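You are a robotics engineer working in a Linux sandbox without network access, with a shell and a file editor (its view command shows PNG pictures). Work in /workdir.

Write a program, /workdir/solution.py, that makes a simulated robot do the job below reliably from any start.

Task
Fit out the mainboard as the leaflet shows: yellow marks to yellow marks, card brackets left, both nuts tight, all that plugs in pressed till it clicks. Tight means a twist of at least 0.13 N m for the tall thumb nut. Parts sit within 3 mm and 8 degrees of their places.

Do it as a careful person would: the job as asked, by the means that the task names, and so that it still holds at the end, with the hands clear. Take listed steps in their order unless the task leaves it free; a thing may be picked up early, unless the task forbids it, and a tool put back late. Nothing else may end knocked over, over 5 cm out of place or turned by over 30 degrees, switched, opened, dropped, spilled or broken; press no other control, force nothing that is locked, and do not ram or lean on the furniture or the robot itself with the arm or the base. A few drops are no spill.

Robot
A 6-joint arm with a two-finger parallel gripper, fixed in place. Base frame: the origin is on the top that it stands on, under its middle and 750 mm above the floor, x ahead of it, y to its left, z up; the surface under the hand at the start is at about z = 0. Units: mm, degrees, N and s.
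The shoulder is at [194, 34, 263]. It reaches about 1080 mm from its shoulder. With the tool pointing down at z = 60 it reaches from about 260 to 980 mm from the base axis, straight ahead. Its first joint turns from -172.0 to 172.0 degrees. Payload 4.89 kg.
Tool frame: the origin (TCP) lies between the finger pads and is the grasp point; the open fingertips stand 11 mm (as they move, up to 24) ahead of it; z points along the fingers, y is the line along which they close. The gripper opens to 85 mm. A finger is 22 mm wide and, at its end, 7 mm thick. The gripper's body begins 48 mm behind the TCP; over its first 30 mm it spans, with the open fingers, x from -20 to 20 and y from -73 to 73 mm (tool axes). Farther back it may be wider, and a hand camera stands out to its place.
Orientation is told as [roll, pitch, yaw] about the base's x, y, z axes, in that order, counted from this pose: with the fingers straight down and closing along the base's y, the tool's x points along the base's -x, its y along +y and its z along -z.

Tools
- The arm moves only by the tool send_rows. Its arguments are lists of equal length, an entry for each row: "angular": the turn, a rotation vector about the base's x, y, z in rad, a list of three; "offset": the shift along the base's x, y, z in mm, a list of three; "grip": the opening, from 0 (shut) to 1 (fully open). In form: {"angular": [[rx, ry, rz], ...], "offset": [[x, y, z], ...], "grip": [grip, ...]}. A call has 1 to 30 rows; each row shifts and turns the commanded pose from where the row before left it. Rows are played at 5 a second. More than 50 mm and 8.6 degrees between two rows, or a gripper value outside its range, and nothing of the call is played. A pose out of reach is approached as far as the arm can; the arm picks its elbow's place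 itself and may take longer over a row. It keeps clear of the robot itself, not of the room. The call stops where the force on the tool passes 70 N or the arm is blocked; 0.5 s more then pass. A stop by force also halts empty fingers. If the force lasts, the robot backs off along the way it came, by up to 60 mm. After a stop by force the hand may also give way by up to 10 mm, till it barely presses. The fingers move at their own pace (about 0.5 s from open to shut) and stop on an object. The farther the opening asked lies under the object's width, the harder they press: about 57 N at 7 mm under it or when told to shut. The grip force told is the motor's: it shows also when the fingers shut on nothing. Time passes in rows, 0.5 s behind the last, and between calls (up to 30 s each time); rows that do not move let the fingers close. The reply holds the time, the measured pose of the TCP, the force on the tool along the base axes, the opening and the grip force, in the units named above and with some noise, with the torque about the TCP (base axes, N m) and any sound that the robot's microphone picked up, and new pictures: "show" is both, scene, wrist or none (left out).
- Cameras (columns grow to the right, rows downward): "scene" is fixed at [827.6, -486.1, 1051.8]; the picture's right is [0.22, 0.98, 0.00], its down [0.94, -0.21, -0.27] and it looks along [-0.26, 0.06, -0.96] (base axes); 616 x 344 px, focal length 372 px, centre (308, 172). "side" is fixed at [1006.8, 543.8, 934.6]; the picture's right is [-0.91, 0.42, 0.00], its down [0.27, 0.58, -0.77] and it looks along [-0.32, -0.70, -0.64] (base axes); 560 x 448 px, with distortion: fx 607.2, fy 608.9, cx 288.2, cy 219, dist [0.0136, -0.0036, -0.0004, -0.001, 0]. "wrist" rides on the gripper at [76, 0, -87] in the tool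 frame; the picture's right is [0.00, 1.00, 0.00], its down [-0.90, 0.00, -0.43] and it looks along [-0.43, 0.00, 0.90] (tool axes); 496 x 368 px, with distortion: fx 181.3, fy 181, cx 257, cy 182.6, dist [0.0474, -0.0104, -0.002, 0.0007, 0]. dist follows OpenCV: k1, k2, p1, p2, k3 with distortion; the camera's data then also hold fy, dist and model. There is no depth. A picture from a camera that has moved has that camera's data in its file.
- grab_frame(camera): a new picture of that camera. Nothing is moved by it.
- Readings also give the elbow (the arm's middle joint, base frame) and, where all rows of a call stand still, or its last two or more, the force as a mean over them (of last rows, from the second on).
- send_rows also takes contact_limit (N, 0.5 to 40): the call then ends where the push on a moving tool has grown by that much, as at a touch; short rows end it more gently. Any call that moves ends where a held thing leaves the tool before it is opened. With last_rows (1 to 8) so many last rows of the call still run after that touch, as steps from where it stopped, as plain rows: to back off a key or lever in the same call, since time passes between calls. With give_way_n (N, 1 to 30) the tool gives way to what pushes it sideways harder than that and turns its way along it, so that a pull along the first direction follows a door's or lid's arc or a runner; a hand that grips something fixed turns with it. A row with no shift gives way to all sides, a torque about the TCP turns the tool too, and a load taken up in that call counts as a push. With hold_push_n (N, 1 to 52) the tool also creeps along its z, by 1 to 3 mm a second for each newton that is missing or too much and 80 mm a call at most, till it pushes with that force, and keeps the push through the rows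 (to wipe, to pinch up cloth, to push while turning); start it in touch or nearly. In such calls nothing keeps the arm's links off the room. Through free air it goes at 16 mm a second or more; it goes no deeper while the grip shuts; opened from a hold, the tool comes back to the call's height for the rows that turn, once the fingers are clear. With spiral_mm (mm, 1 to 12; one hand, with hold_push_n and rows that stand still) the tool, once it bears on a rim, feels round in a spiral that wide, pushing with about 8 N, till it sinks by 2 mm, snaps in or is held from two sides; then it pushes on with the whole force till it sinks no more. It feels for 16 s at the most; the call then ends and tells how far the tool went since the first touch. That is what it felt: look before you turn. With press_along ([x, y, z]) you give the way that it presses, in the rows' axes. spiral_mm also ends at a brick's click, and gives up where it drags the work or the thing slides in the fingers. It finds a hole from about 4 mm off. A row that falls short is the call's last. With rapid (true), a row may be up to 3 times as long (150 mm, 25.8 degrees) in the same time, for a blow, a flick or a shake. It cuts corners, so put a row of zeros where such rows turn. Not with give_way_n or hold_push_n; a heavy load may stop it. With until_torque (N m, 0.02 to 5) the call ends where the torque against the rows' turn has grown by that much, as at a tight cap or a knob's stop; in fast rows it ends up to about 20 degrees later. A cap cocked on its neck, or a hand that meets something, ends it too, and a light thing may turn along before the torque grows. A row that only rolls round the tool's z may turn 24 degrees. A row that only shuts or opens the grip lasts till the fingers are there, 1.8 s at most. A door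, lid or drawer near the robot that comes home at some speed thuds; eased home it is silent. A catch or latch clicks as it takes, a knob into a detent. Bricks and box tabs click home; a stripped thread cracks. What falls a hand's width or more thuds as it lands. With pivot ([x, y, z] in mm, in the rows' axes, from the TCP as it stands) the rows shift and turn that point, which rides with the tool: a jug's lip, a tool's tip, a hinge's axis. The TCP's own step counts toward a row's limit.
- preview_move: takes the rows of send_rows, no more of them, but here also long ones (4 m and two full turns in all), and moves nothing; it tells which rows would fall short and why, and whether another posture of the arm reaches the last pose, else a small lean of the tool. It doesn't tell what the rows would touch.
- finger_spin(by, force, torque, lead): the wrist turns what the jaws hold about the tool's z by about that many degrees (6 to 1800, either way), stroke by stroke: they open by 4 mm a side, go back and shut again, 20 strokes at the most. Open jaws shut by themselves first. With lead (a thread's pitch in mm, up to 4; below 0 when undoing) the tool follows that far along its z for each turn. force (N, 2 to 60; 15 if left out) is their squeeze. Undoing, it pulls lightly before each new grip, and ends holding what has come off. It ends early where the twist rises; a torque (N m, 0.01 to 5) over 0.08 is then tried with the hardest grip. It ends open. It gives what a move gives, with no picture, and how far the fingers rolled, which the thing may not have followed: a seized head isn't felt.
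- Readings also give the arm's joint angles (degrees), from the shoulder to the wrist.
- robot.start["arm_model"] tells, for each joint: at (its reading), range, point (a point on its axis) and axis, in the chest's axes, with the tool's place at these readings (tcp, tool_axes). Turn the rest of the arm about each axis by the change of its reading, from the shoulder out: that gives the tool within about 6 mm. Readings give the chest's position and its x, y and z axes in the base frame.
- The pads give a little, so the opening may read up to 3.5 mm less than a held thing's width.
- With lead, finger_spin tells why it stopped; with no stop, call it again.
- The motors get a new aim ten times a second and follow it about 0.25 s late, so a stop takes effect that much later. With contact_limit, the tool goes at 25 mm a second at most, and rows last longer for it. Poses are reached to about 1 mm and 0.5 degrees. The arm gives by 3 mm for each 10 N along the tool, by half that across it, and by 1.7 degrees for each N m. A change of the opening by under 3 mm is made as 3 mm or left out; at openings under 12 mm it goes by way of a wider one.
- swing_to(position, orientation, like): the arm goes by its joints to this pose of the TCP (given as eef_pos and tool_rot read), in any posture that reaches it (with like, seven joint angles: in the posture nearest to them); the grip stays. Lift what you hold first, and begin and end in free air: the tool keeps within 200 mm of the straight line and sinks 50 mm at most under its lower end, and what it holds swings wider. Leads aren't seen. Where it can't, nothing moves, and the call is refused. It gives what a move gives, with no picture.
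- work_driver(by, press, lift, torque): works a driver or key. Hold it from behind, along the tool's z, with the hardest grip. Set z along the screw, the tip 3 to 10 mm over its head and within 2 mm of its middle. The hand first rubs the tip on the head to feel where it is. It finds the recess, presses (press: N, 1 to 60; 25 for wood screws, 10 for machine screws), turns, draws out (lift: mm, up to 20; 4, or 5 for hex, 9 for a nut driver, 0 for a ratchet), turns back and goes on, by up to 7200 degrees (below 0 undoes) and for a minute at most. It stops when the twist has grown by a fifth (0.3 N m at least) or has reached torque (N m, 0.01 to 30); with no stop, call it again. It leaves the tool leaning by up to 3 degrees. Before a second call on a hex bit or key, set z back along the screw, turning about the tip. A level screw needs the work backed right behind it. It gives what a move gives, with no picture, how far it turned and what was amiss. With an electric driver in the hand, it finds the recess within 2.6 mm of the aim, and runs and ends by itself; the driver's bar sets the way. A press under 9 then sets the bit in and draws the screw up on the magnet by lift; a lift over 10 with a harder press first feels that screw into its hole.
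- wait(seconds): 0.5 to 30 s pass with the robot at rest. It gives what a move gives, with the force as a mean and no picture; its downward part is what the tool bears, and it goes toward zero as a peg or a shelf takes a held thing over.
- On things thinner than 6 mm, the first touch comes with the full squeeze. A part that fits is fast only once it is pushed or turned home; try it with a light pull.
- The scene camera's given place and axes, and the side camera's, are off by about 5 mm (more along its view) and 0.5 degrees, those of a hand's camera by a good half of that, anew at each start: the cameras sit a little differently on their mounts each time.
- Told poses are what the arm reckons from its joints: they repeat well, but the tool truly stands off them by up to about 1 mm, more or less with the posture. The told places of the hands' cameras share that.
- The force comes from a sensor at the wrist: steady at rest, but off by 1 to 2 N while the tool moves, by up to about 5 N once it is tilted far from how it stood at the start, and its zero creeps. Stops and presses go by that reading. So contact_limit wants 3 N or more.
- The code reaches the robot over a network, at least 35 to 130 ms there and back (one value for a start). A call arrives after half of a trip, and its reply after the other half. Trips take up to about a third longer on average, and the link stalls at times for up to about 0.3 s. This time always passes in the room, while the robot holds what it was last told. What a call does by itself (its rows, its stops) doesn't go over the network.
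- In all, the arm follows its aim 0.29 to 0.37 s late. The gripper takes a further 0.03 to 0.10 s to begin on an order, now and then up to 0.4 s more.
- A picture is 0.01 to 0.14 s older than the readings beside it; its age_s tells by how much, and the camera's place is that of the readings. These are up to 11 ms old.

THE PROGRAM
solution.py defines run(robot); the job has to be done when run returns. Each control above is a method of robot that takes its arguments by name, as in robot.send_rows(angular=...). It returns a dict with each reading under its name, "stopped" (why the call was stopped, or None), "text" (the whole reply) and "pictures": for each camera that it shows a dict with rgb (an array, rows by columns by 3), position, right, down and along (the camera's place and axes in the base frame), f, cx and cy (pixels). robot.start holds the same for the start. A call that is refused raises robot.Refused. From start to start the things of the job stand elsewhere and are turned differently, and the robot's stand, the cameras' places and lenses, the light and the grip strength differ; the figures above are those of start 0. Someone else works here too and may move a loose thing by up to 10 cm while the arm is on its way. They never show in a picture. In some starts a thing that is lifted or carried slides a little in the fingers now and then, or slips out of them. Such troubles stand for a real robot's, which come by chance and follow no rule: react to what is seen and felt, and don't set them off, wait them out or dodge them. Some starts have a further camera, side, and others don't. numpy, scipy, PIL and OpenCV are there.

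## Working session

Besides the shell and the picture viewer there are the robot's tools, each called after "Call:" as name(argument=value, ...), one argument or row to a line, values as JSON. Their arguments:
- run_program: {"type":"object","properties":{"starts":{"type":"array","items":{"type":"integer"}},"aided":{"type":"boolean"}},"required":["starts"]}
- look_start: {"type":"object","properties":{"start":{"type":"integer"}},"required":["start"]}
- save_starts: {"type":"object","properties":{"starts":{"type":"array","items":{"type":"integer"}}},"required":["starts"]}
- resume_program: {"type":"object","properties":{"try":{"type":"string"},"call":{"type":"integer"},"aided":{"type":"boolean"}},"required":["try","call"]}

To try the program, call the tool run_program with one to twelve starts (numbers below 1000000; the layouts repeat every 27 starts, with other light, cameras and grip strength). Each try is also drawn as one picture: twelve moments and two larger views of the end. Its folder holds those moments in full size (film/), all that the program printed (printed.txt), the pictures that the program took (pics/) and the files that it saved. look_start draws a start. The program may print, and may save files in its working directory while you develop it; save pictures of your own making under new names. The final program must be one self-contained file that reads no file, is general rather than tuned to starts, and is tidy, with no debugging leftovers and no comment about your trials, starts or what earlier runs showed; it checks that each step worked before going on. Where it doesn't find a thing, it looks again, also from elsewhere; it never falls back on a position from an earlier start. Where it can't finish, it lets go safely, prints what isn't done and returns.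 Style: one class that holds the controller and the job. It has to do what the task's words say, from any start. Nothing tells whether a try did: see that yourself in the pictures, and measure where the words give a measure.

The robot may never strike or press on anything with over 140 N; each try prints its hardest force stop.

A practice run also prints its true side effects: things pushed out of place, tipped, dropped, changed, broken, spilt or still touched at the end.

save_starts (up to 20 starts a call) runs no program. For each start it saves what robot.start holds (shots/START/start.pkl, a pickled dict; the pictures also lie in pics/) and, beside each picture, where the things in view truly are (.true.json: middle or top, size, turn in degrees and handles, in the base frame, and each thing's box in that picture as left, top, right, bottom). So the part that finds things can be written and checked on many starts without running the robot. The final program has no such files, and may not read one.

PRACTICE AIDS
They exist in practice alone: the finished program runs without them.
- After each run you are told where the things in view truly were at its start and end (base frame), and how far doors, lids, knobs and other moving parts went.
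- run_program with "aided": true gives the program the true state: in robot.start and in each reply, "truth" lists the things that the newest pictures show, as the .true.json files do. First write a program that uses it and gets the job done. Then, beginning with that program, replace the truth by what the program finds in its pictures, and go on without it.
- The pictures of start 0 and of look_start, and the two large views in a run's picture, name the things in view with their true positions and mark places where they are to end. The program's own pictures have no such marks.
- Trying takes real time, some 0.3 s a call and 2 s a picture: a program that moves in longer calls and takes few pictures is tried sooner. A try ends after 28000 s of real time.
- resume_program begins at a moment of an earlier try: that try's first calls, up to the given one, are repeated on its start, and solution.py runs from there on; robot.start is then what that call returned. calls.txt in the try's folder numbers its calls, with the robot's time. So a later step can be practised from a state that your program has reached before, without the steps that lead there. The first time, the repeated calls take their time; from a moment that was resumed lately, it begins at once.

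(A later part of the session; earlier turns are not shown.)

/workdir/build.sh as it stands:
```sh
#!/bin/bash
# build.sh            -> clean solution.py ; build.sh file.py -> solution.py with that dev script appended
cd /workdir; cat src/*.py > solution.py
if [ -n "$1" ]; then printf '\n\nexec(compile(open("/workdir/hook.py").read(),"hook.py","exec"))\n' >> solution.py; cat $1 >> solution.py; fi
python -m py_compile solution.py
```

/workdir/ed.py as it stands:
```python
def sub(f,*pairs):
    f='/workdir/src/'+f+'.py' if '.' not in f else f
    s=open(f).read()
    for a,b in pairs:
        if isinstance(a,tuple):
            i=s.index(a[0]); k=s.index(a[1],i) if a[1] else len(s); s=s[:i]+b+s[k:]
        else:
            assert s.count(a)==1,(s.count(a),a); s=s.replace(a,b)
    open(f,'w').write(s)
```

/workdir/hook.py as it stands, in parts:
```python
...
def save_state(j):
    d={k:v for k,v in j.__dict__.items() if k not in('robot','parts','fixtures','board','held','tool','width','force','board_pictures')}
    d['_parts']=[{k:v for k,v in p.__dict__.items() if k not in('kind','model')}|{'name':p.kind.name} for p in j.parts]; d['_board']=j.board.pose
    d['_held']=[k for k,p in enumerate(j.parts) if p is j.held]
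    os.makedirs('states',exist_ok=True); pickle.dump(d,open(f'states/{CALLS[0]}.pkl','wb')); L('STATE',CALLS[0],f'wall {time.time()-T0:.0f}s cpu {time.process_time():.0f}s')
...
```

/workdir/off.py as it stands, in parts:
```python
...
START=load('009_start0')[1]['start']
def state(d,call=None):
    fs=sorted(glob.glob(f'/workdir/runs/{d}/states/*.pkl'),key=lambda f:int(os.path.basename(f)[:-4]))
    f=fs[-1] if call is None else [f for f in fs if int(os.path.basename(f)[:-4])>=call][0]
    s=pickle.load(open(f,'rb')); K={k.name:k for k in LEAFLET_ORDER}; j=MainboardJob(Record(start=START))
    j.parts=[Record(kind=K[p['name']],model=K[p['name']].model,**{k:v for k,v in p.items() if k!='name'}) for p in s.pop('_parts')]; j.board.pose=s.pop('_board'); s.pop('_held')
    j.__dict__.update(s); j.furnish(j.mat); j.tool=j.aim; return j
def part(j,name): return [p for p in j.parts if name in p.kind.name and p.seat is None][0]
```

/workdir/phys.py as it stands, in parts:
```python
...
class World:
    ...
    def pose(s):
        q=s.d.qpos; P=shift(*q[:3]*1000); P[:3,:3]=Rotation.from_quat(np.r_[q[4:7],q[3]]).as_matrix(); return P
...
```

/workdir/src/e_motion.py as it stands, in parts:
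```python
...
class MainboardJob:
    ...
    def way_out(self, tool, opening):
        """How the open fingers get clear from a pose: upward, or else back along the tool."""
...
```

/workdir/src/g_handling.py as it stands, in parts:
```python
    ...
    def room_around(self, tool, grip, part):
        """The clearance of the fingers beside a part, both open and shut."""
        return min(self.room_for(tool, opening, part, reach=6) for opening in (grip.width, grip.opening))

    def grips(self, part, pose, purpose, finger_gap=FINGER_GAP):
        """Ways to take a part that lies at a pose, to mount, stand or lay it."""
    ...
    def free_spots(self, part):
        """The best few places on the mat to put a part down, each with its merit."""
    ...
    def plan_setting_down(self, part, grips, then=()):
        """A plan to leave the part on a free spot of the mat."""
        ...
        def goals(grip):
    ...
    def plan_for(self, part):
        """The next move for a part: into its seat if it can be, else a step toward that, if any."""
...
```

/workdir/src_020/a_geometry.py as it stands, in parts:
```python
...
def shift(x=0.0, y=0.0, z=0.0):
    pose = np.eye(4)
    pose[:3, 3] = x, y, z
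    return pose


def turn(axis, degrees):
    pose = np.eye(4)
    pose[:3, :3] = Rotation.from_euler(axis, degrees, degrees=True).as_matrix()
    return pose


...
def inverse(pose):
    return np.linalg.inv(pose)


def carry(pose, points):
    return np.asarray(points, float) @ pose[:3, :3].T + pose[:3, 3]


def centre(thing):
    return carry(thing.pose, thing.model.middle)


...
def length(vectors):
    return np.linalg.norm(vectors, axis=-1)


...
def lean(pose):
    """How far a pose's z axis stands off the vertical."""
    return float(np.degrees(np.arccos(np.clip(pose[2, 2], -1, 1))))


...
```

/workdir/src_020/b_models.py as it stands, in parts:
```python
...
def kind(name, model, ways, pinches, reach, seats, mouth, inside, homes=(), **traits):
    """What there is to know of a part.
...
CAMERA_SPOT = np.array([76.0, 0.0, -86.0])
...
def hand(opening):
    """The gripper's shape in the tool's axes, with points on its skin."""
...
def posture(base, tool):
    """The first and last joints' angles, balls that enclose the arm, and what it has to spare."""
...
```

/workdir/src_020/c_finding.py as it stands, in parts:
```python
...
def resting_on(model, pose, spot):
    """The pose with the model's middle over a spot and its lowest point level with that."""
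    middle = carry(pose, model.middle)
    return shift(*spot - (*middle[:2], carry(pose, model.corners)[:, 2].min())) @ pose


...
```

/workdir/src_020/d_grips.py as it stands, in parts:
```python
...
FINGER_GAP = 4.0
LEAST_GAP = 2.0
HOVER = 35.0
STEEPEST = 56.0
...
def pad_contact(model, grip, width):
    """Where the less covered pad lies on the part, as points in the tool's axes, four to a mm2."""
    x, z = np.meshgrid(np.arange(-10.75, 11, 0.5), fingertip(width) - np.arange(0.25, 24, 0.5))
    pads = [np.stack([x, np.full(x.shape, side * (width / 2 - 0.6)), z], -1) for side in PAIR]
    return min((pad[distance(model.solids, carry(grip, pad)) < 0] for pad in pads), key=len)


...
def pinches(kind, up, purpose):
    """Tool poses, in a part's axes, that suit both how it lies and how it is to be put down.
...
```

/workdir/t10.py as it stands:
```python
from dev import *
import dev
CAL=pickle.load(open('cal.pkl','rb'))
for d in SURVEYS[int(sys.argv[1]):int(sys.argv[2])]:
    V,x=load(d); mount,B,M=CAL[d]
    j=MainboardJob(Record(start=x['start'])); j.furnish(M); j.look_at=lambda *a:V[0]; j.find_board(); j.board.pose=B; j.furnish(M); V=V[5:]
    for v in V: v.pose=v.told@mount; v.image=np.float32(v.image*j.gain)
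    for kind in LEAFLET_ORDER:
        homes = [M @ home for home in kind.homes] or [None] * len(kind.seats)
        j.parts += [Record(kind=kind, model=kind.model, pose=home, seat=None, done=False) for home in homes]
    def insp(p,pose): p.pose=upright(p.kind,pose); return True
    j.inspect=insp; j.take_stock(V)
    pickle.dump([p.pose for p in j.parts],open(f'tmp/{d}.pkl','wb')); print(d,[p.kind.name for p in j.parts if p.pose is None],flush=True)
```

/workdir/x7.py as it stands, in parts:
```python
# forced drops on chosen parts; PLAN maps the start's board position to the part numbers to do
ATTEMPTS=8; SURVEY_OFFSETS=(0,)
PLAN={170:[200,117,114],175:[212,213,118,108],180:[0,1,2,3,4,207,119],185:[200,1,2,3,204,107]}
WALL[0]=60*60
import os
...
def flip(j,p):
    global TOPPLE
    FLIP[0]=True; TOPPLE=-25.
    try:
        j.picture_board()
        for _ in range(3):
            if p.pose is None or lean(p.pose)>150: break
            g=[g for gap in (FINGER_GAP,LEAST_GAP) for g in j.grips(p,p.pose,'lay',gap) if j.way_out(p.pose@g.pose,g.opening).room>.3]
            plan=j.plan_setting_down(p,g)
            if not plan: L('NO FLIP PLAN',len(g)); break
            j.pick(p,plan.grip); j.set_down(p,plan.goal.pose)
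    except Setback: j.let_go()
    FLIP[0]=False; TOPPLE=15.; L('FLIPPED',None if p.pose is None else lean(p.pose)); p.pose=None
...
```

```bash
cd /workdir && cat off.py && cat t31.py | head -40 && ls runs/019_start137/states
```

```text
from dev import *
import os
START=load('009_start0')[1]['start']
def state(d,call=None):
    fs=sorted(glob.glob(f'/workdir/runs/{d}/states/*.pkl'),key=lambda f:int(os.path.basename(f)[:-4]))
    f=fs[-1] if call is None else [f for f in fs if int(os.path.basename(f)[:-4])>=call][0]
    s=pickle.load(open(f,'rb')); K={k.name:k for k in LEAFLET_ORDER}; j=MainboardJob(Record(start=START))
    j.parts=[Record(kind=K[p['name']],model=K[p['name']].model,**{k:v for k,v in p.items() if k!='name'}) for p in s.pop('_parts')]; j.board.pose=s.pop('_board'); s.pop('_held')
    j.__dict__.update(s); j.furnish(j.mat); j.tool=j.aim; return j
def part(j,name): return [p for p in j.parts if name in p.kind.name and p.seat is None][0]
from dev import *
import dev
P0=dict(r1=10.5,w1=3.6,r2=26.2,w2=6.1,zt=19,zb=6.8,R=27.8,low=5.8,W=30,sx=29.2,st=2,sl=44,sh=5.8)
def mk(r1,w1,r2,w2,zt,zb,R,low,W,sx,st,sl,sh):
    def face(rim,rotor):
        blade=np.array([(r1,w1,rotor),(r2,w2,rotor),(r2,-w2,rotor),(r1,-w1,rotor)]); B=[carry(turn('z',k*360/7),blade) for k in range(7)]
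        return [outline(False,(0,0),(W,W),rim),outline(True,(0,0),(R,),rim)]+[stroke(a,b) for c in B for a,b in zip(c,c[1:])]
    return shape([box(2*W,2*W,low,20,bore=(54,54),tint='dark',edges='none'),box(54,54,zb,zt,edges='none')]+[box(st,sl,low-sh,low,sx*s,tint='dark') for s in PAIR],face(20,zt)+face(low,zb)+[stroke((W*i,W*j,low),(W*i,W*j,20)) for i in PAIR for j in PAIR])
S=[]; b=shift(z=12.9); m=mk(**P0)
for d,ks,fl in (('019_start137',(145,149,155),180),('019_start142',(156,159,172),0),('019_start153',(153,157),0),('019_start161',(136,),0)):
    V,x=load(d); F=dev.FITS
    for k in ks:
        f=F[k]; vs=[V[n] for n in f['views']][:3]
        g=search(vs,m,[f['pose']@b@turn('z',y)@turn('x',fl)@inverse(b) for y in ((0,90,180,270) if not fl else (0,180) if k>145 else (0,180))],lattice(2,1,(-1,0,1)),LOOSE); S.append([vs,g.pose,fl]); print(d,k,round(g.score,2))
def val(p,fl=None):
    m=mk(**p); r=[fit_edges(vs,m,P,LOOSE,(1.5,)) for vs,P,f in S if fl is None or f==fl]; return np.mean([g.score for g in r]),r
p=dict(P0)
for it in range(2):
    for k,steps,fl in (('r2',.4,0),('w2',.3,0),('w1',.3,0),('zt',.4,0),('R',.3,None),('W',.15,None),('low',.4,None),('zb',.4,180),('sh',.6,180),('sx',.4,180),('st',.4,180),('sl',1,180)):
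        c=p[k]+steps*np.arange(-3,4); v=[val(p|{k:x},fl)[0] for x in c]; p[k]=round(float(c[np.argmax(v)]),2); print(k,p[k],np.round(v,3),flush=True)
    for s,g in zip(S,val(p)[1]): s[1]=g.pose
print(p)
127.pkl
142.pkl
172.pkl
201.pkl
245.pkl
54.pkl
746.pkl
780.pkl
88.pkl
```

```bash
cd /workdir && python - <<'E'
import re
s=open('off.py').read().replace('Record(start=START)','Record(start=START,Refused=RuntimeError)'); open('off.py','w').write(s)
E
grep -n "Record(start" *.py | cut -c1-150; cat > t32.py <<'E'
import dev
from off import *
import time
j=state('018_start109',0)
for name in ('processor','coin cell'):
    p=part(j,name); keep=p.pose
    for x,y in ((-180,-200),(0,-210),(-180,-20),(170,-130),(-200,120)):
        p.pose=resting_on(p.model,j.mat@turn('z',20)@turn('x',180),carry(j.mat,(x,y,0))); p.fumbles=[]; t=time.time()
        plan=j.plan_for(p)
        if plan is None: print(name,x,y,None); continue
        g=plan.grip
        print(name,x,y,'rough',g.rough,'tilt',round(180-lean(p.pose@g.pose)),round(180-lean(plan.goal.pose@g.pose)),'goal lean',round(lean(plan.goal.pose)),'area',len(pad_contact(p.model,g.pose,g.width))/4,'room',round(g.room,1),round(time.time()-t,1))
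    p.pose=keep
E
OMP_NUM_THREADS=1 timeout 550 python t32.py
```

```text
off.py:7:    s=pickle.load(open(f,'rb')); K={k.name:k for k in LEAFLET_ORDER}; j=MainboardJob(Record(start=START,Refused=RuntimeError))
t10.py:6:    j=MainboardJob(Record(start=x['start'])); j.furnish(M); j.look_at=lambda *a:V[0]; j.find_board(); j.board.pose=B; j.furnish(M); V=V[5:]
t11.py:4:    V,x=load(d); mount,B,M=CAL[d]; j=MainboardJob(Record(start=x['start'])); j.board.pose=B; j.furnish(M)
t14.py:6:    j=MainboardJob(Record(start=x['start'])); j.furnish(M); j.look_at=lambda *a:V[0]; j.find_board(); j.board.pose=B; j.furnish(M); V=V[5:]
t5.py:11:    j=MainboardJob(Record(start=x['start'])); j.furnish(match(make_view(x['start']['pictures']['scene']),BENCH,UP*6,950,12).pose)
t9.py:13:    j=MainboardJob(Record(start=x['start'])); j.furnish(M); j.look_at=lambda *a:V[0]; j.find_board(); j.board.pose=B; j.furnish(M); V=V[5:]
processor -180 -200 rough True tilt 0 0 goal lean 180 area 33.0 room 0.7 1.7
processor 0 -210 rough True tilt 0 0 goal lean 180 area 33.0 room 0.7 1.2
processor -180 -20 rough True tilt 0 0 goal lean 180 area 33.0 room 0.7 2.8
processor 170 -130 rough True tilt 30 30 goal lean 180 area 9.25 room 0.9 1.6
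processor -200 120 None
coin cell -180 -200 rough False tilt 54 51 goal lean 75 area 10.75 room -0.0 1.8
coin cell 0 -210 rough True tilt 0 0 goal lean 180 area 21.0 room 0.4 4.9
coin cell -180 -20 rough True tilt 0 0 goal lean 180 area 21.0 room 0.4 11.7
coin cell 170 -130 rough False tilt 54 51 goal lean 75 area 9.75 room -0.0 2.5
coin cell -200 120 None
```

```bash
cd /workdir && sed -i 's/Record(start=x\[.start.\])/Record(start=x["start"],Refused=RuntimeError)/' t10.py t11.py t14.py t5.py t9.py && cat > t33.py <<'E'
import dev
from off import *
import time
j=state('018_start109',0)
for name in ('processor','coin cell'):
    p=part(j,name); keep=p.pose
    for x,y in ((-180,-200),(0,-210),(-180,-20),(170,-130)):
        p.pose=resting_on(p.model,j.mat@turn('z',20)@turn('x',180),carry(j.mat,(x,y,0))); p.fumbles=[]; t=time.time()
        raw=list(pinches(p.kind,p.pose[2,:3],'lay'))
        G=list(j.grips(p,p.pose,'lay')); G2=[g for g in G if j.way_out(p.pose@g.pose,g.opening).room>.3]
        a=j.plan_setting_down(p,G2) if G2 else None; b=j.plan_setting_down(p,G2,['stand']) if G2 else None
        print(name,x,y,'reach',round(length((centre(p)-j.base)[:2])),len(raw),len(G),len(G2),bool(a),bool(b),sorted({len(pad_contact(p.model,g.pose,g.width))/4 for g in raw})[-3:],sorted({round(j.room_around(p.pose@g.pose,Record(width=g.width,opening=g.width+8),p),1) for g in raw})[-4:])
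    p.pose=keep
E
OMP_NUM_THREADS=1 timeout 550 python t33.py
```

```text
processor -180 -200 reach 898 16 0 0 False False [16.25, 16.5] [np.float64(-17.1), np.float64(-8.9), np.float64(-5.7), np.float64(-1.9)]
processor 0 -210 reach 802 16 0 0 False False [16.25, 16.5] [np.float64(-27.5), np.float64(-13.3), np.float64(-8.1), np.float64(-6.9)]
processor -180 -20 reach 769 16 2 2 False False [16.25, 16.5] [np.float64(-10.4), np.float64(-7.6), np.float64(-1.9), np.float64(-1.7)]
processor 170 -130 reach 657 16 0 0 False False [16.25, 16.5] [np.float64(-5.2), np.float64(-5.0), np.float64(-4.4), np.float64(-4.2)]
coin cell -180 -200 reach 898 96 2 2 True True [15.75, 17.0] [np.float64(-6.0), np.float64(-5.4), np.float64(-3.1), np.float64(-1.2)]
coin cell 0 -210 reach 802 96 1 1 False False [15.75, 17.0] [np.float64(-3.7), np.float64(-1.9), np.float64(-1.7), np.float64(-1.2)]
coin cell -180 -20 reach 769 96 9 9 False False [15.75, 17.0] [np.float64(-4.5), np.float64(-4.0), np.float64(-2.9), np.float64(-1.2)]
coin cell 170 -130 reach 657 96 2 2 True True [15.75, 17.0] [np.float64(-2.2), np.float64(-1.9), np.float64(-1.8), np.float64(-1.4)]
```

```bash
cd /workdir && cat > t34.py <<'E'
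import dev
from off import *
import time,collections
j=state('018_start109',0)
for name in ('processor','coin cell'):
    p=part(j,name); keep=p.pose
    for x,y in ((-180,-20),):
        p.pose=resting_on(p.model,j.mat@turn('z',20)@turn('x',180),carry(j.mat,(x,y,0))); p.fumbles=[]; t=time.time()
        G=list(j.grips(p,p.pose,'lay'))
        print([(round(m,1),carry(inverse(j.mat),s).round()[:2]) for m,s in j.free_spots(p)])
        def bp(part,grips,goals,then=()):
            for g in grips[:3]:
                T=p.pose@g.pose; print(' grip first',round(180-lean(T)),'camera z',carry(T,CAMERA_SPOT)[2].round(),'top',g.top.round(2),'tcp in part',g.pose[:3,3].round(1))
                C=[]
                for goal in goals(g):
                    T=goal.pose@g.pose; a=posture(j.base,shift(z=HOVER)@T)
                    C.append((round(j.room_around(T,g,p),1),round(a.spare),round(a.roll),round(180-lean(T)),carry(T,CAMERA_SPOT)[2].round(),carry(T,hand(round(g.opening)).skin)[:,2].min().round(1)))
                print('   ',len(C),sorted(C,reverse=True)[:4])
        j.best_plan=bp; j.plan_setting_down(p,G)
    p.pose=keep
E
OMP_NUM_THREADS=1 timeout 550 python t34.py | sed 's/np.float64//g'
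```

```text
[((3.3), array([-155.,   25.])), ((3.0), array([-155.,   60.])), ((2.7), array([-155.,  -10.])), ((2.5), array([-150.,   95.])), ((1.8), array([-175.,  -40.])), ((1.6), array([-120.,   20.])), ((1.4), array([-140.,  -45.])), ((1.4), array([-190.,   -5.]))]
 grip first 51 camera z 144.0 top [0.   0.97 0.26] tcp in part [  0.    8.4 -20.7]
    86 [((-4.5), 31, 144, 54, (18.0), (-4.6)), ((-4.5), 31, 64, 54, (18.0), (-4.6)), ((-4.5), 30, 145, 54, (18.0), (-4.6)), ((-4.5), 29, 67, 54, (18.0), (-4.6))]
 grip first 54 camera z 143.0 top [0.   0.97 0.26] tcp in part [  0.    8.8 -20.4]
    86 [((-2.6), 34, 141, 51, (25.0), (2.5)), ((-2.6), 32, 143, 51, (25.0), (2.5)), ((-2.6), 30, 145, 51, (25.0), (2.5)), ((-3.6), 92, 31, 51, (25.0), (2.5))]
[((3.3), array([-155.,   25.])), ((3.0), array([-155.,   60.])), ((2.7), array([-155.,  -10.])), ((2.5), array([-150.,   95.])), ((1.8), array([-175.,  -40.])), ((1.6), array([-120.,   20.])), ((1.4), array([-140.,  -45.])), ((1.4), array([-190.,   -5.]))]
 grip first 54 camera z 141.0 top [0.42 0.87 0.26] tcp in part [  5.5  11.5 -19.9]
    96 [((-2.6), 37, 138, 51, (26.0), (3.3)), ((-2.6), 36, 139, 51, (26.0), (3.3)), ((-2.6), 34, 141, 51, (26.0), (3.3)), ((-2.6), 17, 143, 51, (26.0), (3.2))]
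 grip first 54 camera z 141.0 top [0.18 0.95 0.26] tcp in part [  2.4  12.5 -19.9]
    96 [((-2.7), 25, 150, 51, (26.0), (3.3)), ((-2.7), 24, 151, 51, (26.0), (3.3)), ((-2.7), 21, 154, 51, (26.0), (3.2)), ((-2.8), 69, 40, 51, (26.0), (3.3))]
 grip first 54 camera z 141.0 top [-0.07  0.96  0.26] tcp in part [ -0.9  12.7 -19.9]
    96 [((-2.6), 37, 138, 51, (26.0), (3.3)), ((-2.6), 36, 139, 51, (26.0), (3.3)), ((-2.6), 34, 141, 51, (26.0), (3.3)), ((-2.6), 17, 143, 51, (26.0), (3.2))]
```

```bash
cd /workdir && python - <<'E'
from ed import sub
sub('d_grips',
('''    steepest = 90.5 if kind.model.radius > 60 and kind.bladed else STEEPEST
''','''    steepest = 90.5 if kind.model.radius > 60 and kind.bladed else STEEPEST + 7.5 * (purpose == "lay")
'''))
E
./build.sh; head -12 dev.py; OMP_NUM_THREADS=1 timeout 550 python t32.py
```

```text
"offline helpers on top of src/"
import glob, pickle, sys, time
exec(compile(''.join(open(f).read() for f in sorted(glob.glob('/workdir/src/*.py'))),'/workdir/solution.py','exec'))
mkview=make_view
def overlay(view,items,t=None,half=None,size=480,gamma=.8,others=()):
    if t is None: m,P=items[0]; t=carry(P,m.middle); half=half or m.radius*1.15+3
    t=np.array(t,float)
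    uv=project(view,t); d=(t-view.pose[:3,3])@view.pose[:3,2]; s=size/(2*half*view.focal[0]/d)
    M=np.array([[s,0,size/2-s*uv[0]],[0,s,size/2-s*uv[1]]])
    im=cv2.warpAffine(view.image,M,(size,size),flags=cv2.INTER_CUBIC); im=(255*(np.clip(im,0,255)/255)**gamma).astype(np.uint8)
    for k,(m,P) in enumerate(items):
        e=visible_edges(view,m,P,others)
processor -180 -200 rough True tilt 0 0 goal lean 180 area 33.0 room 0.7 7.1
processor 0 -210 rough True tilt 0 0 goal lean 180 area 33.0 room 0.7 12.3
processor -180 -20 rough True tilt 0 0 goal lean 180 area 33.0 room 0.7 10.6
processor 170 -130 rough True tilt 30 30 goal lean 180 area 9.25 room 0.9 3.8
processor -200 120 None
coin cell -180 -200 rough False tilt 57 48 goal lean 75 area 11.0 room -0.0 8.5
coin cell 0 -210 rough False tilt 45 60 goal lean 75 area 9.75 room -0.0 7.5
coin cell -180 -20 rough False tilt 60 45 goal lean 75 area 11.75 room -0.0 9.8
coin cell 170 -130 rough False tilt 54 51 goal lean 75 area 9.75 room -0.0 7.7
coin cell -200 120 None
```

```bash
cd /workdir && python - <<'E'
from ed import sub
sub('g_handling',
('''        steps = [("lay", "mount")] if part.kind.bladed else [("stand", "mount"), ("lay", "stand")]
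''','''        steps = ([("lay", "mount")] if part.kind.bladed
                 else [("stand", "mount"), ("lay",) if part.kind.proud else ("lay", "stand")])
'''))
E
./build.sh; OMP_NUM_THREADS=1 timeout 550 python t32.py; cat x5.py | head -30
```

```text
processor -180 -200 rough False tilt 42 63 goal lean 75 area 8.25 room 0.1 3.1
processor 0 -210 rough False tilt 45 60 goal lean 75 area 12.5 room 0.0 1.4
processor -180 -20 rough False tilt 45 60 goal lean 75 area 12.5 room -0.0 1.4
processor 170 -130 rough True tilt 30 30 goal lean 180 area 9.25 room 0.9 3.6
processor -200 120 None
coin cell -180 -200 rough False tilt 48 57 goal lean 75 area 9.75 room 0.0 4.3
coin cell 0 -210 rough False tilt 45 60 goal lean 75 area 9.75 room -0.0 6.5
coin cell -180 -20 rough False tilt 60 45 goal lean 75 area 11.75 room -0.0 3.6
coin cell 170 -130 rough False tilt 54 51 goal lean 75 area 9.75 room -0.0 7.3
coin cell -200 120 None
# forced drops on chosen parts; PLAN maps the start's board position to the part numbers to do
ATTEMPTS=12
PLAN={137:[100,101,2,103,104,105,107,113],142:[100,1,102,103,104,106,107,112,115],153:[0,101,102,3,104,105,107,113,115,116],161:[100,101,2,103,4,105,107,113,114,112]}
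import os
START=int(os.getcwd().split('start')[-1]); RNG=np.random.default_rng(START)
DROP=dict(left=None)
_follow=MainboardJob.follow
def follow(self,poses,rest=0,show='none',**k):
    poses=list(poses)
    if DROP['left'] is not None and self.held and not k and sys._getframe(2).f_code.co_name=='travel' and len(poses)>2 and 'set_down' not in [f.name for f in traceback.extract_stack()]:
        n=max(1,min(int(DROP['left']*len(poses)),len(poses)-2)); DROP['left']=None
        path=[self.aim]+poses[:n+2]; rows=np.array([difference(a,b) for a,b in zip(path,path[1:])]); g=[self.opening/85]*n+[min(self.width+9,85)/85]*2
        for a in range(0,len(rows),30): r=self.note(self.robot.send_rows(angular=np.radians(rows[a:a+30,3:]).tolist(),offset=rows[a:a+30,:3].tolist(),grip=g[a:a+30],show='none'))
        self.aim=self.tool; _follow(self,[],rest=1); L('FORCED DROP',self.held.kind.name,carry(inverse(self.mat)@self.tool@self.held.in_hand,self.held.model.middle).round())
        r=_follow(self,[],rest=2); r['stopped']='the held thing left the tool'; return r
    return _follow(self,poses,rest,show,**k)
MainboardJob.follow=follow
import sys
def run(robot):
    j=MainboardJob(robot)
    try:
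        j.get_bearings(); save_state(j)
        for p in j.parts: L('STOCK',p.kind.name,None if p.pose is None else desc(inverse(j.mat)@p.pose))
        for n in PLAN[START]:
            p=j.parts[abs(n)%100]; DROP['left']=RNG.uniform(.3,1) if n>=100 else None
            L('=====',p.kind.name)
            try: j.install(p)
            except Setback as e:
                print('FAILED',e)
                try: j.let_go()
```

```bash
cd /workdir && python - <<'E'
s=open('x7.py').read()
s=s.replace('TOPPLE=-25.','TOPPLE=-15.').replace('WALL[0]=60*60','WALL[0]=125*60').replace('RNG.uniform(.3,1)','RNG.uniform(.1,1)').replace('ATTEMPTS=8','ATTEMPTS=12')
a=s.index('PLAN={'); b=s.index('\n',a)
s=s[:a]+'''PLAN={204:[200,1,2,3,4,5,6,7,108,109,110,111,212,13,14,15,16,117,118,119],205:[0,1,2,3,4,5,6,207,108,109,110,111,12,13,114,15,16,117,118,119],
 206:[200,1,2,3,4,5,6,7,108,109,110,111,12,213,14,15,16,117,118,119],207:[0,1,2,3,204,5,6,107,108,109,10,11,212,13,114,15,16,117,118,119]}'''+s[b:]
open('x7.py','w').write(s)
E
cat > t35.py <<'E'
import dev
from off import *
dev.TOPPLE=-15.
j=state('018_start109',0)
for name in ('processor','coin cell'):
    p=part(j,name)
    g=[g for gap in (FINGER_GAP,LEAST_GAP) for g in j.grips(p,p.pose,'lay',gap) if j.way_out(p.pose@g.pose,g.opening).room>.3]
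    plan=j.plan_setting_down(p,g); print(name,len(g),plan and (round(180-lean(p.pose@plan.grip.pose)),round(180-lean(plan.goal.pose@plan.grip.pose)),round(lean(plan.goal.pose))))
E
OMP_NUM_THREADS=1 timeout 550 python t35.py
```

```text
processor 14 (48, 57, 105)
coin cell 82 (57, 48, 105)
```

```bash
cd /workdir && ./build.sh x7.py && cp -r src src_021 && tail -c 600 solution.py
```

```text
desc(inverse(j.mat)@p.pose))
        for n in PLAN[START]:
            p=j.parts[abs(n)%100]; DROP['left']=RNG.uniform(.1,1) if 100<=n<200 else None
            L('=====',p.kind.name)
            if n>=200: flip(j,p)
            try: j.install(p)
            except Setback as e:
                print('FAILED',e)
                try: j.let_go()
                except Setback: pass
            save_state(j); save_views()
        j.glide(j.lifted(j.aim,260))
    except Stop: print('WALL LIMIT')
    except Exception: L(traceback.format_exc()); print(traceback.format_exc()[-600:])
    save_views()
```

Call:
run_program(
  starts=[204,205,206,207],
  aided=true,
)

```text
start 204: the program ran to its end; ended at 157 s after 42 calls; force stops 0; side effects: none; picture: runs/021_start204/film.png
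truly, at the start (base frame, mm): mainboard middle [596.0, -355.0, 28.0], turned 90.0 degrees; processor middle [709.0, -685.0, 26.0], turned 180.0 degrees; socket frame middle [710.0, -626.0, 27.0], turned 90.0 degrees; heat sink middle [781.0, -446.0, 22.0], turned 180.0 degrees; spacer middle [467.0, -170.0, 13.0], turned 180.0 degrees; spacer middle [831.0, -316.0, 13.0], turned -76.0 degrees; memory stick middle [552.0, -112.0, 32.0], turned 90.0 degrees; memory stick middle [552.0, -74.0, 32.0], turned 90.0 degrees; memory stick middle [553.0, -36.0, 32.0], turned 90.0 degrees; memory stick middle [553.0, 2.0, 32.0], turned 90.0 degrees; graphics card middle [494.0, -655.0, 52.0], turned 90.0 degrees; sound card middle [550.0, -668.0, 52.0], turned 90.0 degrees; network card middle [605.0, -688.0, 52.0], turned 90.0 degrees; beeper middle [693.0, 17.0, 13.0], turned -178.0 degrees; power switch middle [807.0, 20.0, 13.0], turned -172.0 degrees; boot stick middle [688.0, -41.0, 36.0], turned 90.0 degrees
truly, at the end (base frame, mm): mainboard middle [596.0, -355.0, 28.0], turned 90.0 degrees; processor middle [709.0, -685.0, 26.0], turned 180.0 degrees; socket frame middle [710.0, -626.0, 27.0], turned 90.0 degrees; heat sink middle [781.0, -446.0, 22.0], turned 180.0 degrees; spacer middle [467.0, -170.0, 13.0], turned 180.0 degrees; spacer middle [831.0, -316.0, 13.0], turned -76.0 degrees; memory stick middle [552.0, -112.0, 32.0], turned 90.0 degrees; memory stick middle [552.0, -74.0, 32.0], turned 90.0 degrees; memory stick middle [553.0, -36.0, 32.0], turned 90.0 degrees; memory stick middle [553.0, 2.0, 32.0], turned 90.0 degrees; graphics card middle [494.0, -655.0, 52.0], turned 90.0 degrees; sound card middle [550.0, -668.0, 52.0], turned 90.0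 degrees; network card middle [605.0, -688.0, 52.0], turned 90.0 degrees; beeper middle [693.0, 17.0, 13.0], turned -178.0 degrees; power switch middle [807.0, 20.0, 13.0], turned -172.0 degrees; boot stick middle [688.0, -41.0, 36.0], turned 90.0 degrees
Traceback (most recent call last):
  File "solution.py", line 2298, in run
    j.get_bearings(); save_state(j)
                      ~~~~~~~~~~^^^
  File "hook.py", line 99, in save_state
_pickle.PicklingError: Can't pickle <class '<run_path>.Setback'>: import of module '<run_path>' failed

start 205: the program ran to its end; ended at 182 s after 48 calls; force stops 0; side effects: none; picture: runs/021_start205/film.png
truly, at the start (base frame, mm): mainboard middle [596.0, -400.0, 28.0], turned 90.0 degrees; processor middle [711.0, -729.0, 26.0], turned 180.0 degrees; socket frame middle [711.0, -670.0, 27.0], turned 90.0 degrees; heat sink middle [781.0, -490.0, 22.0], turned 180.0 degrees; spacer middle [832.0, -208.0, 13.0], turned -91.0 degrees; spacer middle [830.0, -293.0, 13.0], turned 88.0 degrees; memory stick middle [551.0, -157.0, 32.0], turned 90.0 degrees; memory stick middle [551.0, -119.0, 32.0], turned 90.0 degrees; memory stick middle [551.0, -81.0, 32.0], turned 90.0 degrees; memory stick middle [551.0, -43.0, 32.0], turned 90.0 degrees; graphics card middle [496.0, -701.0, 52.0], turned 90.0 degrees; sound card middle [552.0, -713.0, 52.0], turned 90.0 degrees; network card middle [607.0, -733.0, 52.0], turned 90.0 degrees; beeper middle [570.0, 54.0, 13.0], turned 139.0 degrees; power switch middle [818.0, -153.0, 13.0], turned 87.0 degrees; boot stick middle [686.0, -85.0, 36.0], turned 90.0 degrees
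truly, at the end (base frame, mm): mainboard middle [596.0, -400.0, 28.0], turned 90.0 degrees; processor middle [711.0, -729.0, 26.0], turned 180.0 degrees; socket frame middle [711.0, -670.0, 27.0], turned 90.0 degrees; heat sink middle [781.0, -490.0, 22.0], turned 180.0 degrees; spacer middle [814.0, -231.0, 13.0], turned -92.0 degrees; spacer middle [830.0, -293.0, 13.0], turned 88.0 degrees; memory stick middle [551.0, -157.0, 32.0], turned 90.0 degrees; memory stick middle [551.0, -119.0, 32.0], turned 90.0 degrees; memory stick middle [551.0, -81.0, 32.0], turned 90.0 degrees; memory stick middle [551.0, -43.0, 32.0], turned 90.0 degrees; graphics card middle [496.0, -701.0, 52.0], turned 90.0 degrees; sound card middle [552.0, -713.0, 52.0], turned 90.0 degrees; network card middle [607.0, -733.0, 52.0], turned 90.0 degrees; beeper middle [570.0, 54.0, 13.0], turned 139.0 degrees; power switch middle [818.0, -153.0, 13.0], turned 87.0 degrees; boot stick middle [686.0, -85.0, 36.0], turned 90.0 degrees
Traceback (most recent call last):
  File "solution.py", line 2298, in run
    j.get_bearings(); save_state(j)
                      ~~~~~~~~~~^^^
  File "hook.py", line 99, in save_state
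_pickle.PicklingError: Can't pickle <class '<run_path>.Setback'>: import of module '<run_path>' failed

start 206: the program ran to its end; ended at 194 s after 54 calls; force stops 0; side effects: none; picture: runs/021_start206/film.png
truly, at the start (base frame, mm): mainboard middle [496.0, -450.0, 28.0], turned 90.0 degrees; processor middle [611.0, -779.0, 26.0], turned -180.0 degrees; socket frame middle [611.0, -720.0, 27.0], turned 90.0 degrees; heat sink middle [707.0, -517.0, 22.0], turned -171.0 degrees; spacer middle [712.0, -266.0, 12.0], turned 92.0 degrees; spacer middle [516.0, -269.0, 13.0], turned 178.0 degrees; memory stick middle [451.0, -207.0, 32.0], turned 90.0 degrees; memory stick middle [451.0, -169.0, 32.0], turned 90.0 degrees; memory stick middle [451.0, -131.0, 32.0], turned 90.0 degrees; memory stick middle [451.0, -93.0, 32.0], turned 90.0 degrees; graphics card middle [396.0, -751.0, 52.0], turned 90.0 degrees; sound card middle [452.0, -763.0, 52.0], turned 90.0 degrees; network card middle [507.0, -783.0, 52.0], turned 90.0 degrees; beeper middle [547.0, -14.0, 13.0], turned 133.0 degrees; power switch middle [652.0, 8.0, 13.0], turned 101.0 degrees; boot stick middle [586.0, -135.0, 36.0], turned 90.0 degrees
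truly, at the end (base frame, mm): mainboard middle [496.0, -450.0, 28.0], turned 90.0 degrees; processor middle [611.0, -779.0, 26.0], turned -180.0 degrees; socket frame middle [611.0, -720.0, 27.0], turned 90.0 degrees; heat sink middle [707.0, -517.0, 22.0], turned -171.0 degrees; spacer middle [712.0, -266.0, 12.0], turned 92.0 degrees; spacer middle [589.0, -287.0, 13.0], turned 178.0 degrees; memory stick middle [451.0, -207.0, 32.0], turned 90.0 degrees; memory stick middle [451.0, -169.0, 32.0], turned 90.0 degrees; memory stick middle [451.0, -131.0, 32.0], turned 90.0 degrees; memory stick middle [451.0, -93.0, 32.0], turned 90.0 degrees; graphics card middle [396.0, -751.0, 52.0], turned 90.0 degrees; sound card middle [452.0, -763.0, 52.0], turned 90.0 degrees; network card middle [507.0, -783.0, 52.0], turned 90.0 degrees; beeper middle [547.0, -14.0, 13.0], turned 133.0 degrees; power switch middle [652.0, 8.0, 13.0], turned 101.0 degrees; boot stick middle [586.0, -135.0, 36.0], turned 90.0 degrees
Traceback (most recent call last):
  File "solution.py", line 2298, in run
    j.get_bearings(); save_state(j)
                      ~~~~~~~~~~^^^
  File "hook.py", line 99, in save_state
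_pickle.PicklingError: Can't pickle <class '<run_path>.Setback'>: import of module '<run_path>' failed

start 207: the program ran to its end; ended at 151 s after 45 calls; force stops 0; side effects: none; picture: runs/021_start207/film.png
truly, at the start (base frame, mm): mainboard middle [596.0, -400.0, 28.0], turned 90.0 degrees; processor middle [711.0, -729.0, 26.0], turned -180.0 degrees; socket frame middle [711.0, -670.0, 27.0], turned 90.0 degrees; heat sink middle [781.0, -490.0, 22.0], turned -180.0 degrees; spacer middle [658.0, -242.0, 13.0], turned 3.0 degrees; spacer middle [751.0, -267.0, 13.0], turned 180.0 degrees; memory stick middle [551.0, -157.0, 32.0], turned 90.0 degrees; memory stick middle [551.0, -119.0, 32.0], turned 90.0 degrees; memory stick middle [551.0, -81.0, 32.0], turned 90.0 degrees; memory stick middle [551.0, -43.0, 32.0], turned 90.0 degrees; graphics card middle [496.0, -701.0, 52.0], turned 90.0 degrees; sound card middle [552.0, -713.0, 52.0], turned 90.0 degrees; network card middle [607.0, -733.0, 52.0], turned 90.0 degrees; beeper middle [781.0, 31.0, 13.0], turned -100.0 degrees; power switch middle [729.0, -86.0, 13.0], turned -75.0 degrees; boot stick middle [686.0, -85.0, 36.0], turned 90.0 degrees
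truly, at the end (base frame, mm): mainboard middle [596.0, -400.0, 28.0], turned 90.0 degrees; processor middle [711.0, -729.0, 26.0], turned -180.0 degrees; socket frame middle [711.0, -670.0, 27.0], turned 90.0 degrees; heat sink middle [781.0, -490.0, 22.0], turned -180.0 degrees; spacer middle [658.0, -242.0, 13.0], turned 3.0 degrees; spacer middle [751.0, -267.0, 13.0], turned 180.0 degrees; memory stick middle [551.0, -157.0, 32.0], turned 90.0 degrees; memory stick middle [551.0, -119.0, 32.0], turned 90.0 degrees; memory stick middle [551.0, -81.0, 32.0], turned 90.0 degrees; memory stick middle [551.0, -43.0, 32.0], turned 90.0 degrees; graphics card middle [496.0, -701.0, 52.0], turned 90.0 degrees; sound card middle [552.0, -713.0, 52.0], turned 90.0 degrees; network card middle [607.0, -733.0, 52.0], turned 90.0 degrees; beeper middle [781.0, 31.0, 13.0], turned -100.0 degrees; power switch middle [729.0, -86.0, 13.0], turned -75.0 degrees; boot stick middle [686.0, -85.0, 36.0], turned 90.0 degrees
Traceback (most recent call last):
  File "solution.py", line 2298, in run
    j.get_bearings(); save_state(j)
                      ~~~~~~~~~~^^^
  File "hook.py", line 99, in save_state
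_pickle.PicklingError: Can't pickle <class '<run_path>.Setback'>: import of module '<run_path>' failed
```

```bash
cd /workdir && sed -i "s/if k not in('robot','parts'/if k not in('robot','troubles','parts'/" hook.py && grep -n "troubles" hook.py | cut -c1-160 && ./build.sh x7.py
```

```text
96:    d={k:v for k,v in j.__dict__.items() if k not in('robot','troubles','parts','fixtures','board','held','tool','width','force','board_pictures')}
```

Call:
run_program(
  starts=[204,205,206,207],
  aided=true,
)

```text
start 204: the program ran to its end; ended at 3859 s after 796 calls; force stops 0; side effects: pc sound on the floor; picture: runs/022_start204/film.png
truly, at the start (base frame, mm): mainboard middle [596.0, -355.0, 28.0], turned 90.0 degrees; processor middle [709.0, -685.0, 26.0], turned 180.0 degrees; socket frame middle [710.0, -626.0, 27.0], turned 90.0 degrees; heat sink middle [781.0, -446.0, 22.0], turned 180.0 degrees; spacer middle [467.0, -170.0, 13.0], turned 180.0 degrees; spacer middle [831.0, -316.0, 13.0], turned -76.0 degrees; memory stick middle [552.0, -112.0, 32.0], turned 90.0 degrees; memory stick middle [552.0, -74.0, 32.0], turned 90.0 degrees; memory stick middle [553.0, -36.0, 32.0], turned 90.0 degrees; memory stick middle [553.0, 2.0, 32.0], turned 90.0 degrees; graphics card middle [494.0, -655.0, 52.0], turned 90.0 degrees; sound card middle [550.0, -668.0, 52.0], turned 90.0 degrees; network card middle [605.0, -688.0, 52.0], turned 90.0 degrees; beeper middle [693.0, 17.0, 13.0], turned -178.0 degrees; power switch middle [807.0, 20.0, 13.0], turned -172.0 degrees; boot stick middle [688.0, -41.0, 36.0], turned 90.0 degrees
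truly, at the end (base frame, mm): mainboard middle [597.0, -356.0, 28.0], turned 90.0 degrees; processor middle [611.0, -523.0, 8.0], turned -59.0 degrees; socket frame middle [540.0, -355.0, 26.0], turned 90.0 degrees; heat sink middle [541.0, -355.0, 46.0], turned 89.0 degrees; spacer middle [489.0, -355.0, 29.0], turned 149.0 degrees; spacer middle [592.0, -356.0, 29.0], turned -106.0 degrees; memory stick middle [548.0, -413.0, 41.0], turned 89.0 degrees; memory stick middle [548.0, -439.0, 41.0], turned 90.0 degrees; memory stick middle [549.0, -297.0, 41.0], turned 89.0 degrees; memory stick middle [549.0, -271.0, 41.0], turned 90.0 degrees; graphics card middle [642.0, -400.0, 61.0], turned 90.0 degrees; sound card middle [1420.0, 349.0, -741.0], turned 104.0 degrees; network card middle [664.0, -668.0, 22.0], turned 91.0 degrees; beeper middle [701.0, -285.0, 33.0], turned -86.0 degrees; power switch middle [701.0, -252.0, 34.0], turned 90.0 degrees; boot stick middle [655.0, -250.0, 45.0], turned 90.0 degrees
Setback with the processor: there is no way to get at it.
Setback with the processor: there is no way to get at it.
Setback with the processor: there is no way to get at it.
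Setback with the processor: there is no way to get at it.
Setback with the processor: there is no way to get at it.
Setback with the processor: there is no way to get at it.
Setback with the processor: there is no way to get at it.
Setback with the processor: there is no way to get at it.
Setback with the processor: there is no way to get at it.
Setback with the processor: there is no way to get at it.
Setback with the processor: there is no way to get at it.
Setback with the processor: there is no way to get at it.
FAILED the processor could not be fitted: there is no way to get at it
Setback with the memory stick: the held thing left the tool.
Setback with the memory stick: the fingers met something.
Setback with the memory stick: the held thing left the tool.
Setback with the memory stick: the held thing left the tool.
Setback with the memory stick: the grip has the wrong width.
Setback with the memory stick: the held thing left the tool.
Setback with the coin cell: there is no way to get at it.
Setback with the coin cell: there is no way to get at it.
Setback with the coin cell: there is no way to get at it.
Setback with the coin cell: there is no way to get at it.
Setback with the coin cell: there is no way to get at it.
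Setback with the coin cell: there is no way to get at it.
Setback with the coin cell: there is no way to get at it.
Setback with the coin cell: there is no way to get at it.
Setback with the coin cell: there is no way to get at it.
Setback with the coin cell: there is no way to get at it.
Setback with the coin cell: there is no way to get at it.
FAILED the coin cell could not be fitted: there is no way to get at it
Setback with the graphics card: the held thing left the tool.
Setback with the sound card: stopped in row 3: the held thing left the tool; the commanded pose is now the measured one.
Setback with the sound card: it did not stay where it was put.
Setback with the sound card: it was not found.
FAILED the sound card could not be fitted: it was not found
Setback with the network card: the held thing left the tool.
WALL LIMIT

start 205: the program ran to its end; ended at 3463 s after 867 calls; force stops 1, the hardest at 70 N; side effects: none; picture: runs/022_start205/film.png
truly, at the start (base frame, mm): mainboard middle [596.0, -400.0, 28.0], turned 90.0 degrees; processor middle [711.0, -729.0, 26.0], turned 180.0 degrees; socket frame middle [711.0, -670.0, 27.0], turned 90.0 degrees; heat sink middle [781.0, -490.0, 22.0], turned 180.0 degrees; spacer middle [832.0, -208.0, 13.0], turned -91.0 degrees; spacer middle [830.0, -293.0, 13.0], turned 88.0 degrees; memory stick middle [551.0, -157.0, 32.0], turned 90.0 degrees; memory stick middle [551.0, -119.0, 32.0], turned 90.0 degrees; memory stick middle [551.0, -81.0, 32.0], turned 90.0 degrees; memory stick middle [551.0, -43.0, 32.0], turned 90.0 degrees; graphics card middle [496.0, -701.0, 52.0], turned 90.0 degrees; sound card middle [552.0, -713.0, 52.0], turned 90.0 degrees; network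 card middle [607.0, -733.0, 52.0], turned 90.0 degrees; beeper middle [570.0, 54.0, 13.0], turned 139.0 degrees; power switch middle [818.0, -153.0, 13.0], turned 87.0 degrees; boot stick middle [686.0, -85.0, 36.0], turned 90.0 degrees
truly, at the end (base frame, mm): mainboard middle [596.0, -400.0, 28.0], turned 90.0 degrees; processor middle [541.0, -399.0, 28.0], turned 90.0 degrees; socket frame middle [541.0, -399.0, 26.0], turned -90.0 degrees; heat sink middle [541.0, -400.0, 46.0], turned 90.0 degrees; spacer middle [592.0, -399.0, 29.0], turned 30.0 degrees; spacer middle [488.0, -399.0, 29.0], turned 88.0 degrees; memory stick middle [548.0, -458.0, 41.0], turned 90.0 degrees; memory stick middle [548.0, -484.0, 41.0], turned 90.0 degrees; memory stick middle [561.0, -320.0, 33.0], turned -90.0 degrees; memory stick middle [548.0, -342.0, 41.0], turned 90.0 degrees; graphics card middle [497.0, -701.0, 52.0], turned 90.0 degrees; sound card middle [552.0, -714.0, 52.0], turned 90.0 degrees; network card middle [607.0, -734.0, 52.0], turned 90.0 degrees; beeper middle [703.0, -222.0, 17.0], turned -91.0 degrees; power switch middle [701.0, -296.0, 34.0], turned 90.0 degrees; boot stick middle [654.0, -294.0, 45.0], turned 93.0 degrees
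Setback with the memory stick: the held thing left the tool.
Setback with the memory stick: the held thing left the tool.
Setback with the memory stick: the held thing left the tool.
FAILED the memory stick could not be fitted: the held thing left the tool
Setback with the memory stick: the held thing left the tool.
Setback with the boot stick: the held thing left the tool.
Setback with the beeper: stopped in row 16: the held thing left the tool; the commanded pose is now the measured one.
WALL LIMIT

start 206: the program ran to its end; ended at 4127 s after 971 calls; force stops 1, the hardest at 70 N; side effects: none; picture: runs/022_start206/film.png
truly, at the start (base frame, mm): mainboard middle [496.0, -450.0, 28.0], turned 90.0 degrees; processor middle [611.0, -779.0, 26.0], turned -180.0 degrees; socket frame middle [611.0, -720.0, 27.0], turned 90.0 degrees; heat sink middle [707.0, -517.0, 22.0], turned -171.0 degrees; spacer middle [712.0, -266.0, 12.0], turned 92.0 degrees; spacer middle [516.0, -269.0, 13.0], turned 178.0 degrees; memory stick middle [451.0, -207.0, 32.0], turned 90.0 degrees; memory stick middle [451.0, -169.0, 32.0], turned 90.0 degrees; memory stick middle [451.0, -131.0, 32.0], turned 90.0 degrees; memory stick middle [451.0, -93.0, 32.0], turned 90.0 degrees; graphics card middle [396.0, -751.0, 52.0], turned 90.0 degrees; sound card middle [452.0, -763.0, 52.0], turned 90.0 degrees; network card middle [507.0, -783.0, 52.0], turned 90.0 degrees; beeper middle [547.0, -14.0, 13.0], turned 133.0 degrees; power switch middle [652.0, 8.0, 13.0], turned 101.0 degrees; boot stick middle [586.0, -135.0, 36.0], turned 90.0 degrees
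truly, at the end (base frame, mm): mainboard middle [497.0, -450.0, 28.0], turned 90.0 degrees; processor middle [638.0, -254.0, 8.0], turned -90.0 degrees; socket frame middle [440.0, -450.0, 26.0], turned 90.0 degrees; heat sink middle [440.0, -450.0, 46.0], turned -91.0 degrees; spacer middle [388.0, -450.0, 29.0], turned -118.0 degrees; spacer middle [493.0, -450.0, 29.0], turned -32.0 degrees; memory stick middle [448.0, -508.0, 41.0], turned 90.0 degrees; memory stick middle [448.0, -534.0, 41.0], turned 90.0 degrees; memory stick middle [449.0, -392.0, 41.0], turned 90.0 degrees; memory stick middle [449.0, -366.0, 42.0], turned 90.0 degrees; graphics card middle [542.0, -494.0, 61.0], turned 90.0 degrees; sound card middle [581.0, -507.0, 61.0], turned 90.0 degrees; network card middle [653.0, -521.0, 17.0], turned 93.0 degrees; beeper middle [601.0, -378.0, 33.0], turned -91.0 degrees; power switch middle [601.0, -346.0, 34.0], turned 90.0 degrees; boot stick middle [555.0, -344.0, 45.0], turned 90.0 degrees
Setback with the processor: the grip has the wrong width.
Setback with the processor: there is no way to get at it.
Setback with the processor: there is no way to get at it.
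Setback with the processor: there is no way to get at it.
Setback with the processor: there is no way to get at it.
Setback with the processor: there is no way to get at it.
Setback with the processor: there is no way to get at it.
Setback with the processor: there is no way to get at it.
Setback with the processor: there is no way to get at it.
FAILED the processor could not be fitted: there is no way to get at it
Setback with the memory stick: the held thing left the tool.
Setback with the memory stick: the held thing left the tool.
Setback with the memory stick: the grip has the wrong width.
Setback with the memory stick: the grip has the wrong width.
Setback with the memory stick: the held thing left the tool.
Setback with the memory stick: the held thing left the tool.
Setback with the graphics card: the held thing left the tool.
Setback with the sound card: the held thing left the tool.
Setback with the network card: the held thing left the tool.
WALL LIMIT

start 207: the program ran to its end; ended at 4226 s after 1090 calls; force stops 0; side effects: pc beeper on the floor; picture: runs/022_start207/film.png
truly, at the start (base frame, mm): mainboard middle [596.0, -400.0, 28.0], turned 90.0 degrees; processor middle [711.0, -729.0, 26.0], turned -180.0 degrees; socket frame middle [711.0, -670.0, 27.0], turned 90.0 degrees; heat sink middle [781.0, -490.0, 22.0], turned -180.0 degrees; spacer middle [658.0, -242.0, 13.0], turned 3.0 degrees; spacer middle [751.0, -267.0, 13.0], turned 180.0 degrees; memory stick middle [551.0, -157.0, 32.0], turned 90.0 degrees; memory stick middle [551.0, -119.0, 32.0], turned 90.0 degrees; memory stick middle [551.0, -81.0, 32.0], turned 90.0 degrees; memory stick middle [551.0, -43.0, 32.0], turned 90.0 degrees; graphics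 card middle [496.0, -701.0, 52.0], turned 90.0 degrees; sound card middle [552.0, -713.0, 52.0], turned 90.0 degrees; network card middle [607.0, -733.0, 52.0], turned 90.0 degrees; beeper middle [781.0, 31.0, 13.0], turned -100.0 degrees; power switch middle [729.0, -86.0, 13.0], turned -75.0 degrees; boot stick middle [686.0, -85.0, 36.0], turned 90.0 degrees
truly, at the end (base frame, mm): mainboard middle [593.0, -398.0, 28.0], turned 91.0 degrees; processor middle [537.0, -399.0, 28.0], turned 91.0 degrees; socket frame middle [538.0, -399.0, 26.0], turned -88.0 degrees; heat sink middle [757.0, -83.0, 27.0], turned 0.0 degrees; spacer middle [589.0, -397.0, 29.0], turned 92.0 degrees; spacer middle [486.0, -399.0, 29.0], turned 121.0 degrees; memory stick middle [546.0, -457.0, 41.0], turned 91.0 degrees; memory stick middle [614.0, -208.0, 17.0], turned 90.0 degrees; memory stick middle [551.0, -81.0, 32.0], turned 90.0 degrees; memory stick middle [551.0, -43.0, 32.0], turned 90.0 degrees; graphics card middle [496.0, -701.0, 52.0], turned 90.0 degrees; sound card middle [552.0, -713.0, 52.0], turned 90.0 degrees; network card middle [607.0, -733.0, 52.0], turned 90.0 degrees; beeper middle [808.0, 315.0, -742.0], turned -103.0 degrees; power switch middle [716.0, -84.0, 13.0], turned -90.0 degrees; boot stick middle [661.0, -85.0, 18.0], turned 90.0 degrees
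Setback with the heat sink: it did not stay where it was put.
Setback with the heat sink: it did not stay where it was put.
Setback with the heat sink: it did not stay where it was put.
Setback with the heat sink: it did not stay where it was put.
Setback with the heat sink: stopped in row 30: the held thing left the tool; the commanded pose is now the measured one.
Setback with the heat sink: it did not stay where it was put.
Setback with the heat sink: stopped in row 6: the held thing left the tool; the commanded pose is now the measured one.
FAILED the heat sink could not be fitted: stopped in row 6: the held thing left the tool; the commanded pose is now the measured one
Setback with the thumb nut: it is not where it was.
Setback with the fan: the held thing left the tool.
Setback with the fan: it would not go in.
Setback with the fan: it would not go in.
Setback with the fan: it would not go in.
Setback with the fan: it would not go in.
Setback with the fan: it would not go in.
Setback with the fan: it would not go in.
Setback with the fan: it would not go in.
Setback with the fan: it would not go in.
Setback with the fan: it would not go in.
Setback with the fan: it would not go in.
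Setback with the fan: stopped in row 10: the held thing left the tool; the commanded pose is now the measured one.
FAILED the fan could not be fitted: stopped in row 10: the held thing left the tool; the commanded pose is now the measured one
Setback with the memory stick: the held thing left the tool.
Setback with the memory stick: the grip has the wrong width.
Setback with the memory stick: the grip has the wrong width.
Setback with the memory stick: it is not where it was.
Setback with the memory stick: the held thing left the tool.
Setback with the memory stick: the fingers met something.
WALL LIMIT
```

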